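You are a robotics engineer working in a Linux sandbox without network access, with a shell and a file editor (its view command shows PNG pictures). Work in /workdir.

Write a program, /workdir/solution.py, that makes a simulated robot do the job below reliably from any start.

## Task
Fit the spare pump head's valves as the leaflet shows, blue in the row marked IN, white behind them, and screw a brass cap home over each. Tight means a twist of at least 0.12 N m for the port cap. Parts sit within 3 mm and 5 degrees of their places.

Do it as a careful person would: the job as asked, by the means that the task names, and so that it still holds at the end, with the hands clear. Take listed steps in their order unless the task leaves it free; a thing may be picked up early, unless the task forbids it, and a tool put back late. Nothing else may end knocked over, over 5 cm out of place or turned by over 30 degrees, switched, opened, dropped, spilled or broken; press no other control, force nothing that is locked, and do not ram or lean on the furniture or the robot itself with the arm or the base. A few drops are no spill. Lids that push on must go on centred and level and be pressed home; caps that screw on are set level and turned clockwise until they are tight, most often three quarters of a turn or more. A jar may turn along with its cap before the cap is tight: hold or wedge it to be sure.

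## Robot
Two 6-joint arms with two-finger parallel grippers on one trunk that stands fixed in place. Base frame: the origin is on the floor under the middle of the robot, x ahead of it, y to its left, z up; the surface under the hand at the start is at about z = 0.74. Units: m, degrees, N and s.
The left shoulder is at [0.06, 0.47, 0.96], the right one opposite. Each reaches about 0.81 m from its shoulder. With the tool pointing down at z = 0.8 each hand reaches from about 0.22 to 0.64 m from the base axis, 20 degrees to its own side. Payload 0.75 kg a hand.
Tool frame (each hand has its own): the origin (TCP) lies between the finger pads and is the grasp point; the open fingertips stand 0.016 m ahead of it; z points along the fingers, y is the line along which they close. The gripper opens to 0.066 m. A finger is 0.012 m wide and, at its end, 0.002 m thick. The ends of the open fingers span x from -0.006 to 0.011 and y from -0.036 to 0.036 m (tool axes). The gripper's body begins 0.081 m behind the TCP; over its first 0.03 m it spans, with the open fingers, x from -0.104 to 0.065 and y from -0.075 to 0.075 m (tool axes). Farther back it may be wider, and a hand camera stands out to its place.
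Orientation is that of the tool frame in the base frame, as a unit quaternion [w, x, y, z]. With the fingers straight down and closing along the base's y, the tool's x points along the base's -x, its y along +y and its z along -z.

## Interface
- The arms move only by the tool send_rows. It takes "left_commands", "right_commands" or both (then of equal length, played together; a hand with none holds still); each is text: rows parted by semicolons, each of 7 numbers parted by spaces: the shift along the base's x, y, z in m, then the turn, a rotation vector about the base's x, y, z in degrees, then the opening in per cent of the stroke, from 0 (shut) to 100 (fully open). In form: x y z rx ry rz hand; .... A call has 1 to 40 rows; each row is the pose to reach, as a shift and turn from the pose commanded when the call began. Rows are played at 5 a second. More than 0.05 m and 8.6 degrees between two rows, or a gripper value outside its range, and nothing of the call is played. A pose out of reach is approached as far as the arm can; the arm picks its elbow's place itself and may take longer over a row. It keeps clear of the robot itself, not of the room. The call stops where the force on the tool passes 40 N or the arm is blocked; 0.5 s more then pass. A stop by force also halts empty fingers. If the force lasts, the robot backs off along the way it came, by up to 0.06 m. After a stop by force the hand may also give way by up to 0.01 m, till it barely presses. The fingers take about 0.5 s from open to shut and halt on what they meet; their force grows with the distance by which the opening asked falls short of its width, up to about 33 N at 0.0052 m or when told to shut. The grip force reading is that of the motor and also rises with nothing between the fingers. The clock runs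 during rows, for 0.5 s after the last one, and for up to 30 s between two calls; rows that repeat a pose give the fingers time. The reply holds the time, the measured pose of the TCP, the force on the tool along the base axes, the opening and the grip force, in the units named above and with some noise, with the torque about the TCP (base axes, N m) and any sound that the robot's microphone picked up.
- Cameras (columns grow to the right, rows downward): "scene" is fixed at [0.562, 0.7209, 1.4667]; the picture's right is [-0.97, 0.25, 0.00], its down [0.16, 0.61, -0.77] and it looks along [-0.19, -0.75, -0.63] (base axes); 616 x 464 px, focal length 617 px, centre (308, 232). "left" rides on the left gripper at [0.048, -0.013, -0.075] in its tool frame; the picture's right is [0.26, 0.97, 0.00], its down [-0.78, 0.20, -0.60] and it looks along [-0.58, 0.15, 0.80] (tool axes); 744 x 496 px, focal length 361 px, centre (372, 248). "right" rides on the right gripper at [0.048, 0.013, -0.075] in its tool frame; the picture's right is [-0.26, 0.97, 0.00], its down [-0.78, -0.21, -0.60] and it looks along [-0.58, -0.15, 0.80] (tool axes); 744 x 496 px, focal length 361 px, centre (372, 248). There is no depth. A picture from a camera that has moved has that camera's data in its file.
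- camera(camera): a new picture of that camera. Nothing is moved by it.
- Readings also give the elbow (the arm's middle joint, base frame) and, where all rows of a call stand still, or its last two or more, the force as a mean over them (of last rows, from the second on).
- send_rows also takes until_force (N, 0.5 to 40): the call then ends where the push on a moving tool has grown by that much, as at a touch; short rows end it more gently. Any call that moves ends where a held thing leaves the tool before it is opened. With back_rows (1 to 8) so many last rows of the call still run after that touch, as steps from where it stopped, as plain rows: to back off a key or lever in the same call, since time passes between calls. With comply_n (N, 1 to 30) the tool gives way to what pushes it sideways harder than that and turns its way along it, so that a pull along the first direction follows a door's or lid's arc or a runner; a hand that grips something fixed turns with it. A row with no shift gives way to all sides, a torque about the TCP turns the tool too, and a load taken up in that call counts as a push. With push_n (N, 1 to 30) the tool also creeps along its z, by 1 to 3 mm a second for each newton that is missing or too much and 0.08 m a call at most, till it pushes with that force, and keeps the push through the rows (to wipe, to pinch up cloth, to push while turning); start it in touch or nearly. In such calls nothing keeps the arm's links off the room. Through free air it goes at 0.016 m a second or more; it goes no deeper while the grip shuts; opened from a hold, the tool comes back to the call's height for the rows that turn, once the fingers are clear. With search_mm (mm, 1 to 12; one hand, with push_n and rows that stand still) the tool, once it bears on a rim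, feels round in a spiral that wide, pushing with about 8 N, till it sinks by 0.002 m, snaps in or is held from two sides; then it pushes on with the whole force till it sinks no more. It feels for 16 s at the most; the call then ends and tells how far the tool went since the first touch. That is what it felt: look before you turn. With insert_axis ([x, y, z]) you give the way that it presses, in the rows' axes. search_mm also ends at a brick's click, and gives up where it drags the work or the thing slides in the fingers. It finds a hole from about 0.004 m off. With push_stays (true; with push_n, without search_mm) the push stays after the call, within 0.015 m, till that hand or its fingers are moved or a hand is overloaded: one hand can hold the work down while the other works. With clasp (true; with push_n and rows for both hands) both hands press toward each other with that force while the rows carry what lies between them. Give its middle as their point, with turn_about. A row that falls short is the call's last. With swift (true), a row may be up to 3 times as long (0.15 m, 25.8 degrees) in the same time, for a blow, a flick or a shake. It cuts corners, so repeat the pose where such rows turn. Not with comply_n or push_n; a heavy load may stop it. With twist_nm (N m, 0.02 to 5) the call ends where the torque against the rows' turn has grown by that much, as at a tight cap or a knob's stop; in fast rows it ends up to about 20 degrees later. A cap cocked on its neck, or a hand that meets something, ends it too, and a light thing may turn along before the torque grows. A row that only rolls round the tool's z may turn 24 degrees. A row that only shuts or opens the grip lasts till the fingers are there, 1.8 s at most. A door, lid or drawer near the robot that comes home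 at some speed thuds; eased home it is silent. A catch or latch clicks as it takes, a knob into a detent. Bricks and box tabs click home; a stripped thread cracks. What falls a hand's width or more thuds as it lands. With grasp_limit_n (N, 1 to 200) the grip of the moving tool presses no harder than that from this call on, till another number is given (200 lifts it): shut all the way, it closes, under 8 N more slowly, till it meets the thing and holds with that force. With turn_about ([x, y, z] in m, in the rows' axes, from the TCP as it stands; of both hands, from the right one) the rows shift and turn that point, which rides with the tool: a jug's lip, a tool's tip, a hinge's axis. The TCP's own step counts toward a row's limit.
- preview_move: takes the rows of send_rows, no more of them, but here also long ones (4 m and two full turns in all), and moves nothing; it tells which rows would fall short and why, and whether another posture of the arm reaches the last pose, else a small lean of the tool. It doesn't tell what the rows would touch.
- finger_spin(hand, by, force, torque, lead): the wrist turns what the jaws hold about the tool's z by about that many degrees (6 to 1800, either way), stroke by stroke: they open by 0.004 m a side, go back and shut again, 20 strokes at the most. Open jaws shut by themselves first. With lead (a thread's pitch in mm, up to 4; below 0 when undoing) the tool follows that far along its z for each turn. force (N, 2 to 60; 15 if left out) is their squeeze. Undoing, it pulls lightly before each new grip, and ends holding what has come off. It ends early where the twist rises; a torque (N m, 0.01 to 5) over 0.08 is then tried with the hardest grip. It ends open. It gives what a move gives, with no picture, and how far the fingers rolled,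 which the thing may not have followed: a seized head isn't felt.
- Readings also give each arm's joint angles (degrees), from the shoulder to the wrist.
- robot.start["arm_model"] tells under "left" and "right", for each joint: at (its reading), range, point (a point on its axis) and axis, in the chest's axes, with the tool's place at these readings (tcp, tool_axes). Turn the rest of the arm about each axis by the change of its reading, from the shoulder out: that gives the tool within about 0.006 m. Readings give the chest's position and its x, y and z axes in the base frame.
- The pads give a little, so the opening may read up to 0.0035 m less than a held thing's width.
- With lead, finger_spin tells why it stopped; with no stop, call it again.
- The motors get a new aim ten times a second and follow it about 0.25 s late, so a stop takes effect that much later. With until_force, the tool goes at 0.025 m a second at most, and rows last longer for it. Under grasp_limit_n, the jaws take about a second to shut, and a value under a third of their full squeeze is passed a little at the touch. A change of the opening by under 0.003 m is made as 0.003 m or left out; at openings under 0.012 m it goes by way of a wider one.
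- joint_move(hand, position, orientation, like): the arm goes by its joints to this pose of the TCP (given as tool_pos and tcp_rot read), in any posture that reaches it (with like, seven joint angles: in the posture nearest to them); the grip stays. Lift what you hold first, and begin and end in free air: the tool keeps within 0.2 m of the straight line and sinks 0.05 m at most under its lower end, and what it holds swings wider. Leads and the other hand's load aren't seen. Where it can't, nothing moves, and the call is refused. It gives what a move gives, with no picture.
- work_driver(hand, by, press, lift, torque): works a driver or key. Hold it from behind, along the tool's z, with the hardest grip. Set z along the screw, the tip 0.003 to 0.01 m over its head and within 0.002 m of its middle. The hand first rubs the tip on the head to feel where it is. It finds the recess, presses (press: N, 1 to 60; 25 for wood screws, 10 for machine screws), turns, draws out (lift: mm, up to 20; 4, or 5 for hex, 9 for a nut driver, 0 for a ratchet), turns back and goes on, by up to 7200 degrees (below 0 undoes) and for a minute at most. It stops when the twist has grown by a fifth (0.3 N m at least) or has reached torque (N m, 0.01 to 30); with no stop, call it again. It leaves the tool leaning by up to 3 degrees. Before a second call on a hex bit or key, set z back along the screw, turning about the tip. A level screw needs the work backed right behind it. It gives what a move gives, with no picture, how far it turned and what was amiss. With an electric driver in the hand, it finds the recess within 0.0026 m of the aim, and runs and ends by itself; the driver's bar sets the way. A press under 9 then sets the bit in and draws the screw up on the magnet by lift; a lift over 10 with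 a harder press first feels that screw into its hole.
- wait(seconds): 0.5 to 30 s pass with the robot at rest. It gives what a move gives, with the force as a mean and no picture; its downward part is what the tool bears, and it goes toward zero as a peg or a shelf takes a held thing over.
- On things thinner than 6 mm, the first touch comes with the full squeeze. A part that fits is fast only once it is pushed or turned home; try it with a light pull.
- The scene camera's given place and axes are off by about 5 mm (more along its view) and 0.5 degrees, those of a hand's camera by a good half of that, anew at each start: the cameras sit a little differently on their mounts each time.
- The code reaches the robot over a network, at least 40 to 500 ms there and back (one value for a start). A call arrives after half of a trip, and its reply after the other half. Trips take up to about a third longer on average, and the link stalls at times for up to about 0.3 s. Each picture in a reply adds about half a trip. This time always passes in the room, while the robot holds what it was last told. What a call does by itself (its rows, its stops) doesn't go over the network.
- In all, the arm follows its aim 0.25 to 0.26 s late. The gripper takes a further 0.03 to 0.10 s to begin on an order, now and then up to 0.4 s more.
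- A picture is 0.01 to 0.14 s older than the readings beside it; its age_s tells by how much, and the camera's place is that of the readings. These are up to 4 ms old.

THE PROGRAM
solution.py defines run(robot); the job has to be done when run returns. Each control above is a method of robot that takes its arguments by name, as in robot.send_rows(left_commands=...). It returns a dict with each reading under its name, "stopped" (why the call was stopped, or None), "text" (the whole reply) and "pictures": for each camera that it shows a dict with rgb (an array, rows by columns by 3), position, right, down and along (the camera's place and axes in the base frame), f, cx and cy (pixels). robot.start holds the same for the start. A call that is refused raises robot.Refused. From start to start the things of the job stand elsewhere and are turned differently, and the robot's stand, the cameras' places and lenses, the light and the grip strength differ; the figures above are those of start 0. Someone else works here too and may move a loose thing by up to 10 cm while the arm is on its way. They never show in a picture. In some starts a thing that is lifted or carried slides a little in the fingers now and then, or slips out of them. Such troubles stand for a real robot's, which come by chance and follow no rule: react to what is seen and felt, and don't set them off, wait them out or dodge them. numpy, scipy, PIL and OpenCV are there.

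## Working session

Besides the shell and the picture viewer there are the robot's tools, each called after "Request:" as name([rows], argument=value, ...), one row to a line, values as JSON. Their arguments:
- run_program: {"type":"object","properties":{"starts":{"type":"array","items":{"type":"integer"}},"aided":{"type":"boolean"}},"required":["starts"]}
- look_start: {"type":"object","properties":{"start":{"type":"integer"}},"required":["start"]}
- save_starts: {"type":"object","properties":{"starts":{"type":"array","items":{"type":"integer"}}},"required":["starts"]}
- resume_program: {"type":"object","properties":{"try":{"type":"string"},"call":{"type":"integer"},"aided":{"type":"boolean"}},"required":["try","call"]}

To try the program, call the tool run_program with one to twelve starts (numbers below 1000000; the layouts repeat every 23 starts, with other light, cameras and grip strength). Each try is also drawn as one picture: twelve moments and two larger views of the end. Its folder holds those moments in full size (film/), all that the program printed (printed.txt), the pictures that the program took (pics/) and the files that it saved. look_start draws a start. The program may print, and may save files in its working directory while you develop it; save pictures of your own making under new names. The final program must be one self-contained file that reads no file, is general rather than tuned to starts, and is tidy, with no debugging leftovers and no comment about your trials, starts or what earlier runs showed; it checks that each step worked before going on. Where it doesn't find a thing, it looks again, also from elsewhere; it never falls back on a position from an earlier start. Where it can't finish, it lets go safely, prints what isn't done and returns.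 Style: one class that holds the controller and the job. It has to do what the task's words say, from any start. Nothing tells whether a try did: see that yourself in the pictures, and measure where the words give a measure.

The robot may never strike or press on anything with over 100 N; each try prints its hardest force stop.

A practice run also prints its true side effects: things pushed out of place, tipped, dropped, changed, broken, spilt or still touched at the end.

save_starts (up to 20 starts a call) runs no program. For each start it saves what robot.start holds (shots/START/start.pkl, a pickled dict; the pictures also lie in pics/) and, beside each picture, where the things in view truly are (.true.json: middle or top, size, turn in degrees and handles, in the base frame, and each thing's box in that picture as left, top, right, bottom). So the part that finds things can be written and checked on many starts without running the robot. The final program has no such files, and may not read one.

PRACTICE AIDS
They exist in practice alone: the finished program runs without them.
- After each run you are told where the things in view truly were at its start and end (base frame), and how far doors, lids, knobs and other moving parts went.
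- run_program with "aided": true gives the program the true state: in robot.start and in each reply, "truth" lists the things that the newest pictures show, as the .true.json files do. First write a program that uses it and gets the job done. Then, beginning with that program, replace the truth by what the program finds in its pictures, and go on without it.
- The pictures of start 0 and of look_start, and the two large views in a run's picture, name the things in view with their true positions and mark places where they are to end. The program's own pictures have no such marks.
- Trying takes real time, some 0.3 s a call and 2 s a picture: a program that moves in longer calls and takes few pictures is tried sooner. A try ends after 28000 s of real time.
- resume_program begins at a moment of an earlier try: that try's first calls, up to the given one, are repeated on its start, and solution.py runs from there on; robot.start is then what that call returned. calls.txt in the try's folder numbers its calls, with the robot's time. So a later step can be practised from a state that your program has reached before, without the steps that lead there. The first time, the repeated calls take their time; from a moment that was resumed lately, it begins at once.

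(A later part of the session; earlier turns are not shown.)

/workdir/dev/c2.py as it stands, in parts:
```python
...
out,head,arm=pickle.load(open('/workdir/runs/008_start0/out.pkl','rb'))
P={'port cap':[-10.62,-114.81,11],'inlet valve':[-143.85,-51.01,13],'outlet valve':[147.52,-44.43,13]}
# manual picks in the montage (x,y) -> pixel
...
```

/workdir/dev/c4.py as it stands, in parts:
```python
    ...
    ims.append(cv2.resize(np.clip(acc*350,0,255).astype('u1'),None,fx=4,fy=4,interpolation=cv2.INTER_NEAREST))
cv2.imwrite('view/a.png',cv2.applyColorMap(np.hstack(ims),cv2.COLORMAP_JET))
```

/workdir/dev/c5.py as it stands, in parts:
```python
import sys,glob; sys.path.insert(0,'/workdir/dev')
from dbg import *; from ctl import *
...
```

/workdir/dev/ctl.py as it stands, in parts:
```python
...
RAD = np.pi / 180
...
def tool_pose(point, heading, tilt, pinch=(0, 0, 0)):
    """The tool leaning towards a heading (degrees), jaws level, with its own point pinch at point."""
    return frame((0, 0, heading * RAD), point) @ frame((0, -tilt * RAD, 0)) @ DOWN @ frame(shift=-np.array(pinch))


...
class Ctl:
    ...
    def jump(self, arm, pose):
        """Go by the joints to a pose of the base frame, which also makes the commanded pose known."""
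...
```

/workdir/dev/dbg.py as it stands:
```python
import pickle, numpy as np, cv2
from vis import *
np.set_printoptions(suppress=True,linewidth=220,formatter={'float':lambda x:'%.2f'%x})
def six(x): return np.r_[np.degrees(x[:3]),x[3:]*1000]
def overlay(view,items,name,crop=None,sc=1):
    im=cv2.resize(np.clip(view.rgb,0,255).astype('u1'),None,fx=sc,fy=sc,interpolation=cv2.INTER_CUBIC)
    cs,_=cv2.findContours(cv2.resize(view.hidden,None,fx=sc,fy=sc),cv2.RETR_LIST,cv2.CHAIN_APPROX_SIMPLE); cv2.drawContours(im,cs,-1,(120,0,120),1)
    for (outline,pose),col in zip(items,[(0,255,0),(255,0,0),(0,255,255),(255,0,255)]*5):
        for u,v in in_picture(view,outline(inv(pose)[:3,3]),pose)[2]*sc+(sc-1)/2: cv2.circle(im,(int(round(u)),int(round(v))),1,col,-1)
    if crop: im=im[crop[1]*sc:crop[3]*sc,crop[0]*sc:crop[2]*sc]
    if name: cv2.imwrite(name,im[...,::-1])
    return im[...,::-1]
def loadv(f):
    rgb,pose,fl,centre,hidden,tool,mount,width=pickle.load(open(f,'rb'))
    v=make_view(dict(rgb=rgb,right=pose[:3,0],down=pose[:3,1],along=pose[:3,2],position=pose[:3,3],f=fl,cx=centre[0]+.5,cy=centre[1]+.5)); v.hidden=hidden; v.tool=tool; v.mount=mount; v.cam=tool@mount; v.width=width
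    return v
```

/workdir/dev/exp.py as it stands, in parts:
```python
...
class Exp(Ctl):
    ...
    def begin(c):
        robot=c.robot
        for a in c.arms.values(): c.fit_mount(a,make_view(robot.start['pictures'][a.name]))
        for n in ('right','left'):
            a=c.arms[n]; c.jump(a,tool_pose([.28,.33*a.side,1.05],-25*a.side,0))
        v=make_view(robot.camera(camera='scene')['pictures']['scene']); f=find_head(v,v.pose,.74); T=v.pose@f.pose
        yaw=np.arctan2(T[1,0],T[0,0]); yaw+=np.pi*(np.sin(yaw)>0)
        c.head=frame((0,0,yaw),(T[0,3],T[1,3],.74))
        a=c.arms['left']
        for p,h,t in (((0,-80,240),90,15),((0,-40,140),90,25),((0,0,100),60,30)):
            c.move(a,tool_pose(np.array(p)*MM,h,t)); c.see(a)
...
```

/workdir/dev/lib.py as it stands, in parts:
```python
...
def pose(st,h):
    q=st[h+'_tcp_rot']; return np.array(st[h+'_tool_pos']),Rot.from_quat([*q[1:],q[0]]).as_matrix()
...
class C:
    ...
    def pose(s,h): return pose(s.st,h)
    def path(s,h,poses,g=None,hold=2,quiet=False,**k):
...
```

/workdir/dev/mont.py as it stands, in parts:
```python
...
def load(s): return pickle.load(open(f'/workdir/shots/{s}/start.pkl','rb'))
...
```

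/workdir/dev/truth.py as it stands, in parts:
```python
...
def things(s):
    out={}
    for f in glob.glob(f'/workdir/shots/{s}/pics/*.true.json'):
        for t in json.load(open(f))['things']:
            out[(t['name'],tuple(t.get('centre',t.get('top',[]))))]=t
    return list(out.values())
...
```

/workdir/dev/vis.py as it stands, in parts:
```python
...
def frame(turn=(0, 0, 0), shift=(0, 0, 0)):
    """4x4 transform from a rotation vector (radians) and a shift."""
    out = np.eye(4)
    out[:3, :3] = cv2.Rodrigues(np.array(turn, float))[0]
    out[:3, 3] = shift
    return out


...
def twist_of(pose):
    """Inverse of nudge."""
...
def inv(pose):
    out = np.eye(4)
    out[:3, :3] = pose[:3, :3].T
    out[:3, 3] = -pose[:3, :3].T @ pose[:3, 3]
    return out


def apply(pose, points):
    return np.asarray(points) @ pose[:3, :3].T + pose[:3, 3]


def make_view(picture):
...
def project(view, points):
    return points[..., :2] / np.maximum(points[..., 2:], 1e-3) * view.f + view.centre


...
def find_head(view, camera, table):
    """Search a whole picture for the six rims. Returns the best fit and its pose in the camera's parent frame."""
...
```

```bash
cd /workdir && cat > dev/l1.py <<'E'
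import sys; sys.path.insert(0,'/workdir/dev')
from dbg import *; from ctl import *; from mont import load; from truth import things
ims=[]; heads={}
for s in range(40):
    d=load(s); v=make_view(d['pictures']['scene']); f=find_head(v,v.pose,.74); T=v.pose@f.pose; yaw=np.arctan2(T[1,0],T[0,0]); yaw+=np.pi*(np.sin(yaw)>0)
    heads[s]=frame((0,0,yaw),(T[0,3],T[1,3],.74))
    if s<24:
        u,w=project(v,apply(inv(v.pose),T[:3,3]))
        im=cv2.getRectSubPix(d['pictures']['scene']['rgb'],(400,300),(float(u),float(w))); im=cv2.resize(im,(320,240),interpolation=cv2.INTER_AREA); cv2.putText(im,str(s),(5,20),0,.7,(255,0,0),2); ims.append(im)
heads[13]=heads[36]
pickle.dump(heads,open('dev/heads.pkl','wb'))
cv2.imwrite('view/a.png',np.vstack([np.hstack(ims[i:i+6]) for i in range(0,24,6)])[...,::-1])
for s in range(23):
    H=heads[s]; T=things(s)+(things(s+23) if s<17 else []); g=lambda n:np.unique(np.round([apply(inv(H),t['centre'])[:2]*1000 for t in T if t['name']==n]),axis=0).astype(int)
    f=lambda A:' '.join('%d,%d'%tuple(p) for p in A)
    lf=[t for t in T if t['name']=='leaflet']
    print(s,'L',f([apply(inv(H),[.06,.47,0])[:2]*1000]),'R',f([apply(inv(H),[.06,-.47,0])[:2]*1000]),'| b',f(g('inlet valve')),'| w',f(g('outlet valve')),'| c',f(g('port cap')),'| box',f(g('nozzle kit box')),'| lf',f(g('leaflet')),'%d'%(lf[0]['yaw']-np.degrees(np.arctan2(H[1,0],H[0,0]))) if lf else '')
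E
python3 dev/l1.py
```

```text
0 L 0,-632 R 668,28 | b -148,66 -144,-52 -135,13 | w 140,2 147,-44 179,62 | c -81,-124 -37,-204 -11,-115 23,-168 93,-97 131,-158 | box -217,-72 | lf  
1 L -5,-639 R 658,26 | b -214,6 -196,46 -156,-2 | w 128,-79 144,-29 172,18 | c -129,-125 -51,-237 -42,-153 33,-188 40,-123 93,-176 | box -227,-80 | lf -54,224 -8
2 L -5,-630 R 663,30 | b -174,41 -173,41 -163,-58 -162,-10 | w 135,45 168,-88 168,-1 169,-2 | c -150,-120 -150,-119 -70,-106 -32,-179 30,-121 96,-144 139,-211 | box -222,-69 | lf -44,230 -43,231 7
3 L -14,-627 R 652,34 | b -215,19 -163,24 -75,-101 | w 58,141 151,10 153,-48 | c -143,-133 -51,-193 -25,-136 24,-155 90,-167 149,-108 | box -234,-67 | lf -61,269 0
4 L 21,-571 R 680,99 | b -148,-91 -147,-91 -121,-44 -70,-170 | w 155,-34 157,8 158,-89 | c -144,-154 -22,-113 -10,-200 51,-159 109,-140 194,-144 | box -203,-63 | lf -49,217 0
5 L -6,-630 R 659,33 | b -162,-122 -157,46 -133,-40 | w 144,-53 144,83 154,14 | c -132,-188 -81,-149 -27,-125 23,-150 94,-165 153,-156 | box -226,-70 | lf -38,228 4
6 L 3,-629 R 666,37 | b -166,19 -154,68 -139,-58 -139,-57 | w 150,67 153,-54 155,5 | c -111,-138 -93,-224 -92,-223 -48,-131 36,-167 111,-160 153,-101 | box -218,-70 | lf -35,233 -4
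7 L 10,-628 R 670,40 | b -143,21 -139,-23 -71,-128 | w 42,114 145,113 148,-84 | c -126,-119 -94,-193 -20,-122 33,-134 108,-140 164,-147 | box -214,-70 | lf -41,270 -3
8 L -8,-542 R 651,125 | b -203,-1 -161,-108 -160,54 | w 123,-55 127,57 130,-7 | c -140,-201 -99,-119 0,-197 15,-142 95,-151 163,-124 | box -232,-85 | lf -60,218 0
9 L 49,-538 R 717,122 | b -160,58 -158,-94 -8,-142 | w 160,55 161,56 167,-50 179,2 | c -145,-140 -55,-190 -54,-142 45,-154 110,-167 118,-112 | box -218,-77 | lf -29,228 -5
10 L -16,-644 R 647,21 | b -214,45 -178,-129 -162,-62 | w 109,80 123,-80 159,-56 | c -121,-197 -92,-146 5,-207 11,-127 68,-199 118,-186 | box -237,-84 | lf -60,274 1
11 L -8,-572 R 661,86 | b -169,27 -169,28 -144,83 -143,-106 | w 153,31 157,-27 157,85 | c -115,-183 -85,-108 -23,-137 -23,-136 33,-159 34,-158 66,-228 94,-133 | box -224,-61 | lf -54,261 6
12 L 49,-584 R 718,75 | b -173,69 -157,18 -156,17 -145,-34 | w 137,79 156,-42 185,0 | c -152,-126 -151,-125 -88,-153 -21,-115 -6,-175 78,-142 82,-219 | box -218,-73 | lf -40,248 9
13 L 0,-633 R 666,29 | b -176,29 -146,70 -143,-47 | w 150,76 155,-3 157,-57 | c -138,-186 -70,-172 -65,-119 32,-142 95,-119 151,-122 | box -219,-72 | lf  
14 L -2,-631 R 662,32 | b -150,70 -136,-47 -135,-46 -133,14 | w 154,96 156,96 168,-97 171,35 | c -163,-102 -93,-100 -40,-179 24,-160 103,-106 134,-167 | box -223,-71 | lf -66,233 0
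15 L 10,-623 R 673,42 | b -186,45 -138,-49 -118,35 | w 147,-57 155,-9 184,55 | c -145,-114 -84,-121 -43,-194 -18,-119 88,-129 91,-190 | box -211,-64 | lf -23,224 4
16 L 32,-592 R 699,69 | b -240,-2 -165,-62 -140,10 | w 138,79 143,7 158,-56 | c -145,-114 -99,-179 -42,-169 21,-177 86,-145 152,-119 | box -237,-82 | lf -59,243 9
17 L -9,-629 R 659,31 | b -201,69 -170,-37 -167,5 | w 136,-24 138,98 169,-93 | c -153,-97 -28,-119 -5,-184 29,-119 90,-135 134,-225 | box -227,-68 | lf  
18 L 413,-707 R 413,232 | b -173,13 -149,-31 -38,-122 | w 104,104 125,-105 171,64 | c -162,-127 -58,-200 8,-167 12,-110 73,-166 170,-136 | box -221,-67 | lf -17,239 1
19 L 59,-624 R 721,43 | b -162,-81 -89,-106 -9,109 | w 47,117 143,-56 158,11 | c -128,-169 -45,-161 -17,-98 49,-135 107,-136 | box -213,-66 | lf  
20 L 46,-625 R 712,38 | b -161,4 -158,-62 -132,50 | w 142,-41 147,15 152,75 | c -127,-120 -79,-216 -72,-103 24,-126 80,-144 158,-98 | box -223,-64 | lf  
21 L 40,-633 R 703,32 | b -190,46 -180,-53 -149,37 | w 127,55 145,3 152,-66 | c -165,-100 -106,-224 -60,-154 18,-164 28,-111 63,-236 | box  | lf -58,232 4
22 L 49,-576 R 713,88 | b -186,68 -147,16 -127,-45 | w 92,105 147,-60 164,2 | c -100,-174 -77,-103 -3,-101 51,-160 82,-104 145,-120 | box -222,-67 | lf  
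```

View /workdir/view/a.png

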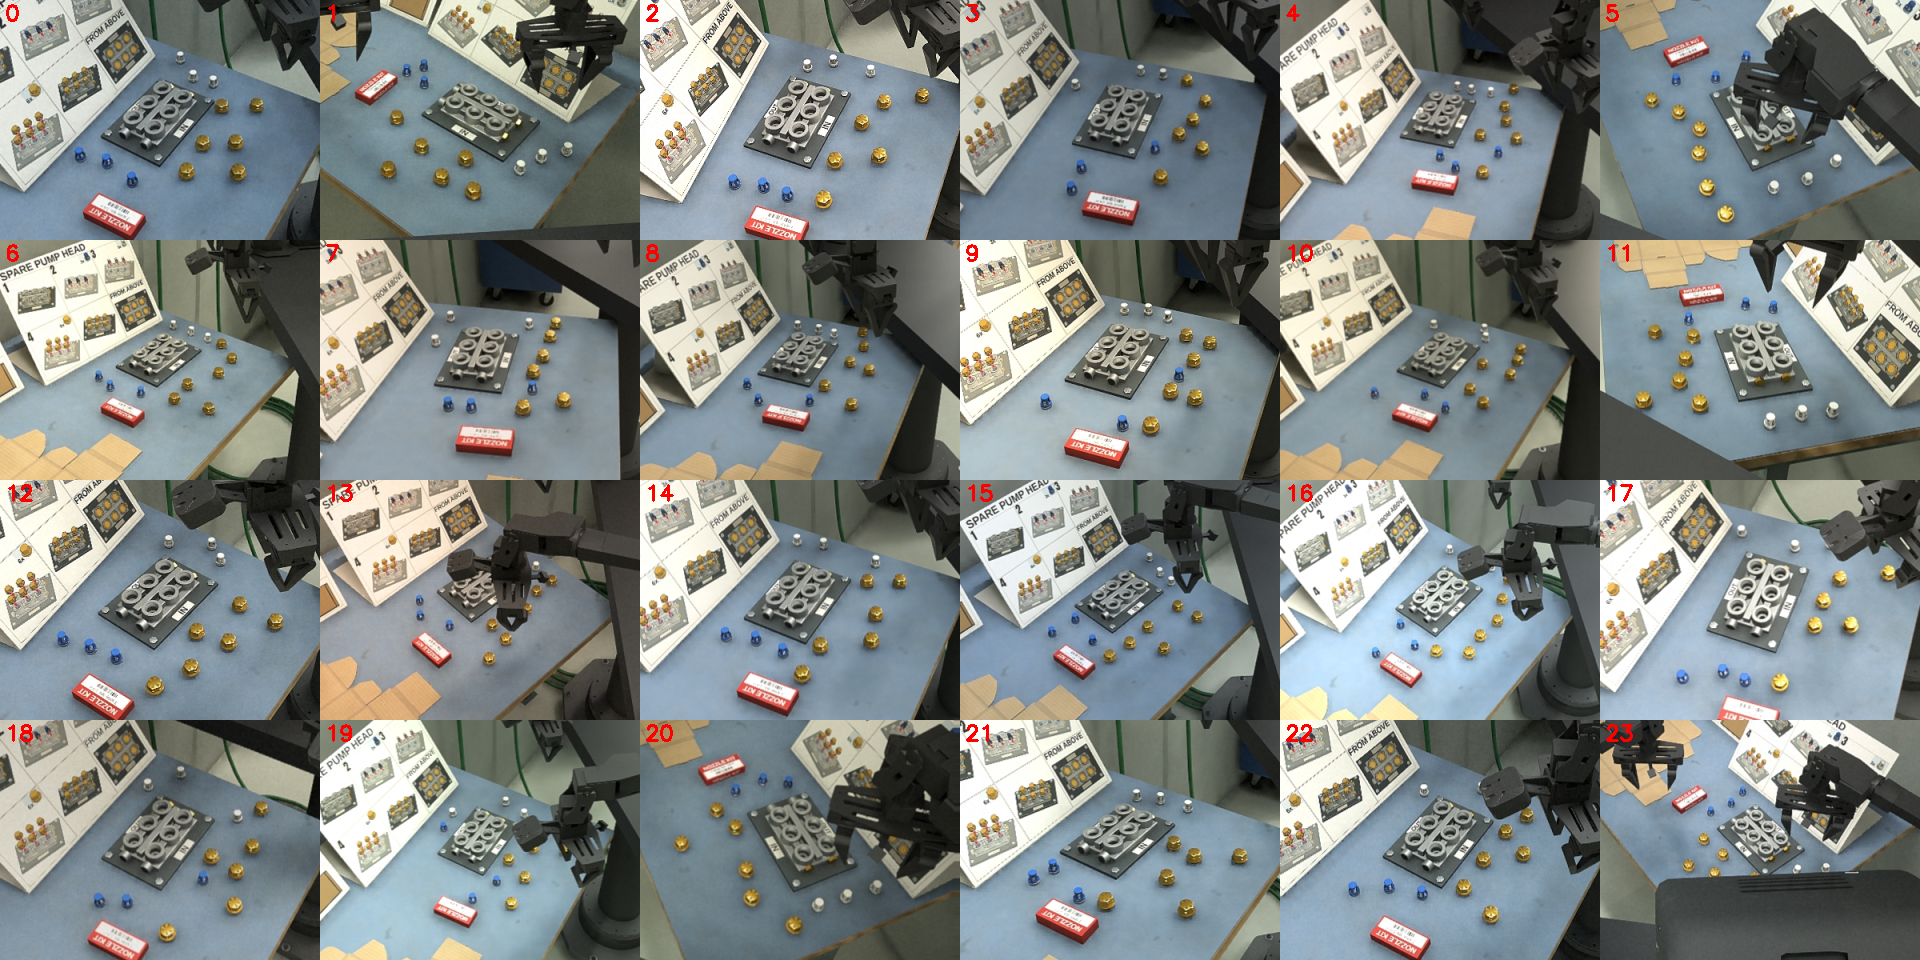

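```bash
cd /workdir
cat > solution.py <<'E'
import sys,time; sys.path.insert(0,'/workdir/dev')
from exp import *
def run(robot):
    c=Ctl(robot); a=c.arms['left']
    for n in ('right','left'):
        b=c.arms[n]; c.jump(b,tool_pose([.28,.33*b.side,1.05],-25*b.side,0))
    r=robot.camera(camera='left'); print(list(r.keys())[:12])
    def prev(poses):
        text=";".join(" ".join(f"{v:.5f}" for v in (*(p[:3,3]-a.aim[:3,3]),*twist_of(p@inv(a.aim))[:3]/RAD,50)) for p in poses)
        return robot.preview_move(left_commands=text)
    first=True
    for y in (0.05,0.2):
      for hd,t in ((-68,0),(-68,20),(-100,20),(-35,20),(0,0),(0,20),(-90,0)):
        poses=[tool_pose([.42,y,.9],hd,t)]+[tool_pose([x,y,.77],hd,t) for x in np.arange(.40,.139,-.01)]
        r=prev(poses)
        if first: print(list(r.keys())); first=False
        print(y,hd,t,r['text'][:330].replace('\n',' / '))
E
```

```text
(no output)
```

Request:
run_program(starts=[18])

```text
start 18: the program ran to its end; ended at 6 s after 17 calls; force stops 0; side effects: none; picture: runs/015_start18/film.png
truly, at the start (base frame, m): inlet valve middle [0.512, -0.115, 0.753], turned -177.0 degrees; inlet valve middle [0.623, -0.206, 0.753], turned -176.0 degrees; inlet valve middle [0.647, -0.25, 0.753], turned 45.0 degrees; outlet valve middle [0.349, -0.132, 0.753], turned 143.0 degrees; outlet valve middle [0.37, -0.341, 0.753], turned 166.0 degrees; outlet valve middle [0.303, -0.301, 0.753], turned -94.0 degrees; port cap middle [0.532, -0.037, 0.751], turned 175.0 degrees; port cap middle [0.636, -0.11, 0.751], turned -24.0 degrees; port cap middle [0.466, -0.07, 0.751], turned 170.0 degrees; port cap middle [0.462, -0.127, 0.751], turned 173.0 degrees; port cap middle [0.401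, -0.071, 0.751], turned -164.0 degrees; port cap middle [0.304, -0.101, 0.751], turned -89.0 degrees; leaflet middle [0.491, -0.476, 0.873], turned -178.0 degrees; nozzle kit box middle [0.695, -0.17, 0.75], turned -87.0 degrees
truly, at the end (base frame, m): inlet valve middle [0.512, -0.115, 0.753], turned -177.0 degrees; inlet valve middle [0.623, -0.206, 0.753], turned -176.0 degrees; inlet valve middle [0.647, -0.25, 0.753], turned 45.0 degrees; outlet valve middle [0.349, -0.132, 0.753], turned 143.0 degrees; outlet valve middle [0.37, -0.341, 0.753], turned 166.0 degrees; outlet valve middle [0.303, -0.301, 0.753], turned -94.0 degrees; port cap middle [0.532, -0.037, 0.751], turned 175.0 degrees; port cap middle [0.636, -0.11, 0.751], turned -24.0 degrees; port cap middle [0.466, -0.07, 0.751], turned 170.0 degrees; port cap middle [0.462, -0.127, 0.751], turned 173.0 degrees; port cap middle [0.401, -0.071, 0.751], turned -164.0 degrees; port cap middle [0.304, -0.101, 0.751], turned -89.0 degrees; leaflet middle [0.491, -0.476, 0.873], turned -178.0 degrees
5, 26, 27, 28 (row 18: the arm would meet the robot's body; short by 0.004 m and 0.0 degrees; no clear posture reaches the last pose from here)
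0.05 -35 20 left hand would fall short: row 17, 18, 19, 20, 21, 22, 23, 24, 25, 26, 27, 28 (row 17: the arm would meet the robot's body; short by 0.011 m and 0.0 degrees; no clear posture reaches the last pose from here)
0.05 0 0 left hand would fall short: row 22, 23, 24, 25, 26, 27, 28 (row 22: the arm would meet the robot's body; short by 0.006 m and 0.0 degrees; no clear posture reaches the last pose from here)
0.05 0 20 left hand would fall short: row 16, 17, 18, 19, 20, 21, 22, 23, 24, 25, 26, 27, 28 (row 16: the arm would meet the robot's body; short by 0.008 m and 0.0 degrees; no clear posture reaches the last pose from here)
0.05 -90 0 left hand would fall short: row 19, 20, 21, 22, 23, 24, 25, 26, 27, 28 (row 19: the arm would meet the robot's body; short by 0.009 m and 0.0 degrees; no clear posture reaches the last pose from here)
0.2 -68 0 left hand would fall short: row 18, 19, 20, 21, 22, 23, 24, 25, 26, 27, 28 (row 18: the arm would meet the robot's body; short by 0.004 m and 0.0 degrees; no clear posture reaches the last pose from here)
0.2 -68 20 left hand would fall short: row 17, 18, 19, 20, 21, 22, 23, 24, 25, 26, 27, 28 (row 17: the arm would meet the robot's body; short by 0.011 m and 0.0 degrees; no clear posture reaches the last pose from here)
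0.2 -100 20 left hand would fall short: row 18, 19, 20, 21, 22, 23, 24, 25, 26, 27, 28 (row 18: the arm would meet the robot's body; short by 0.004 m and 0.0 degrees; no clear posture reaches the last pose from here)
0.2 -35 20 left hand would fall short: row 17, 18, 19, 20, 21, 22, 23, 24, 25, 26, 27, 28 (row 17: the arm would meet the robot's body; short by 0.011 m and 0.0 degrees; no clear posture reaches the last pose from here)
0.2 0 0 left hand would fall short: row 22, 23, 24, 25, 26, 27, 28 (row 22: the arm would meet the robot's body; short by 0.006 m and 0.0 degrees; no clear posture reaches the last pose from here)
0.2 0 20 left hand would fall short: row 16, 17, 18, 19, 20, 21, 22, 23, 24, 25, 26, 27, 28 (row 16: the arm would meet the robot's body; short by 0.007 m and 0.0 degrees; no clear posture reaches the last pose from here)
0.2 -90 0 left hand would fall short: row 19, 20, 21, 22, 23, 24, 25, 26, 27, 28 (row 19: the arm would meet the robot's body; short by 0.009 m and 0.0 degrees; no clear posture reaches the last pose from here)
```

```bash
cd /workdir && head -8 runs/015_start18/printed.txt | cut -c1-400
```

```text
['stopped', 'text', 'taken', 'pictures']
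['stopped', 'text', 'left hand would fall short', 'pictures']
0.05 -68 0 left hand would fall short: row 18, 19, 20, 21, 22, 23, 24, 25, 26, 27, 28 (row 18: the arm would meet the robot's body; short by 0.004 m and 0.0 degrees; no clear posture reaches the last pose from here)
0.05 -68 20 left hand would fall short: row 17, 18, 19, 20, 21, 22, 23, 24, 25, 26, 27, 28 (row 17: the arm would meet the robot's body; short by 0.011 m and 0.0 degrees; no clear posture reaches the last pose from here)
0.05 -100 20 left hand would fall short: row 18, 19, 20, 21, 22, 23, 24, 25, 26, 27, 28 (row 18: the arm would meet the robot's body; short by 0.004 m and 0.0 degrees; no clear posture reaches the last pose from here)
0.05 -35 20 left hand would fall short: row 17, 18, 19, 20, 21, 22, 23, 24, 25, 26, 27, 28 (row 17: the arm would meet the robot's body; short by 0.011 m and 0.0 degrees; no clear posture reaches the last pose from here)
0.05 0 0 left hand would fall short: row 22, 23, 24, 25, 26, 27, 28 (row 22: the arm would meet the robot's body; short by 0.006 m and 0.0 degrees; no clear posture reaches the last pose from here)
0.05 0 20 left hand would fall short: row 16, 17, 18, 19, 20, 21, 22, 23, 24, 25, 26, 27, 28 (row 16: the arm would meet the robot's body; short by 0.008 m and 0.0 degrees; no clear posture reaches the last pose from here)
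```

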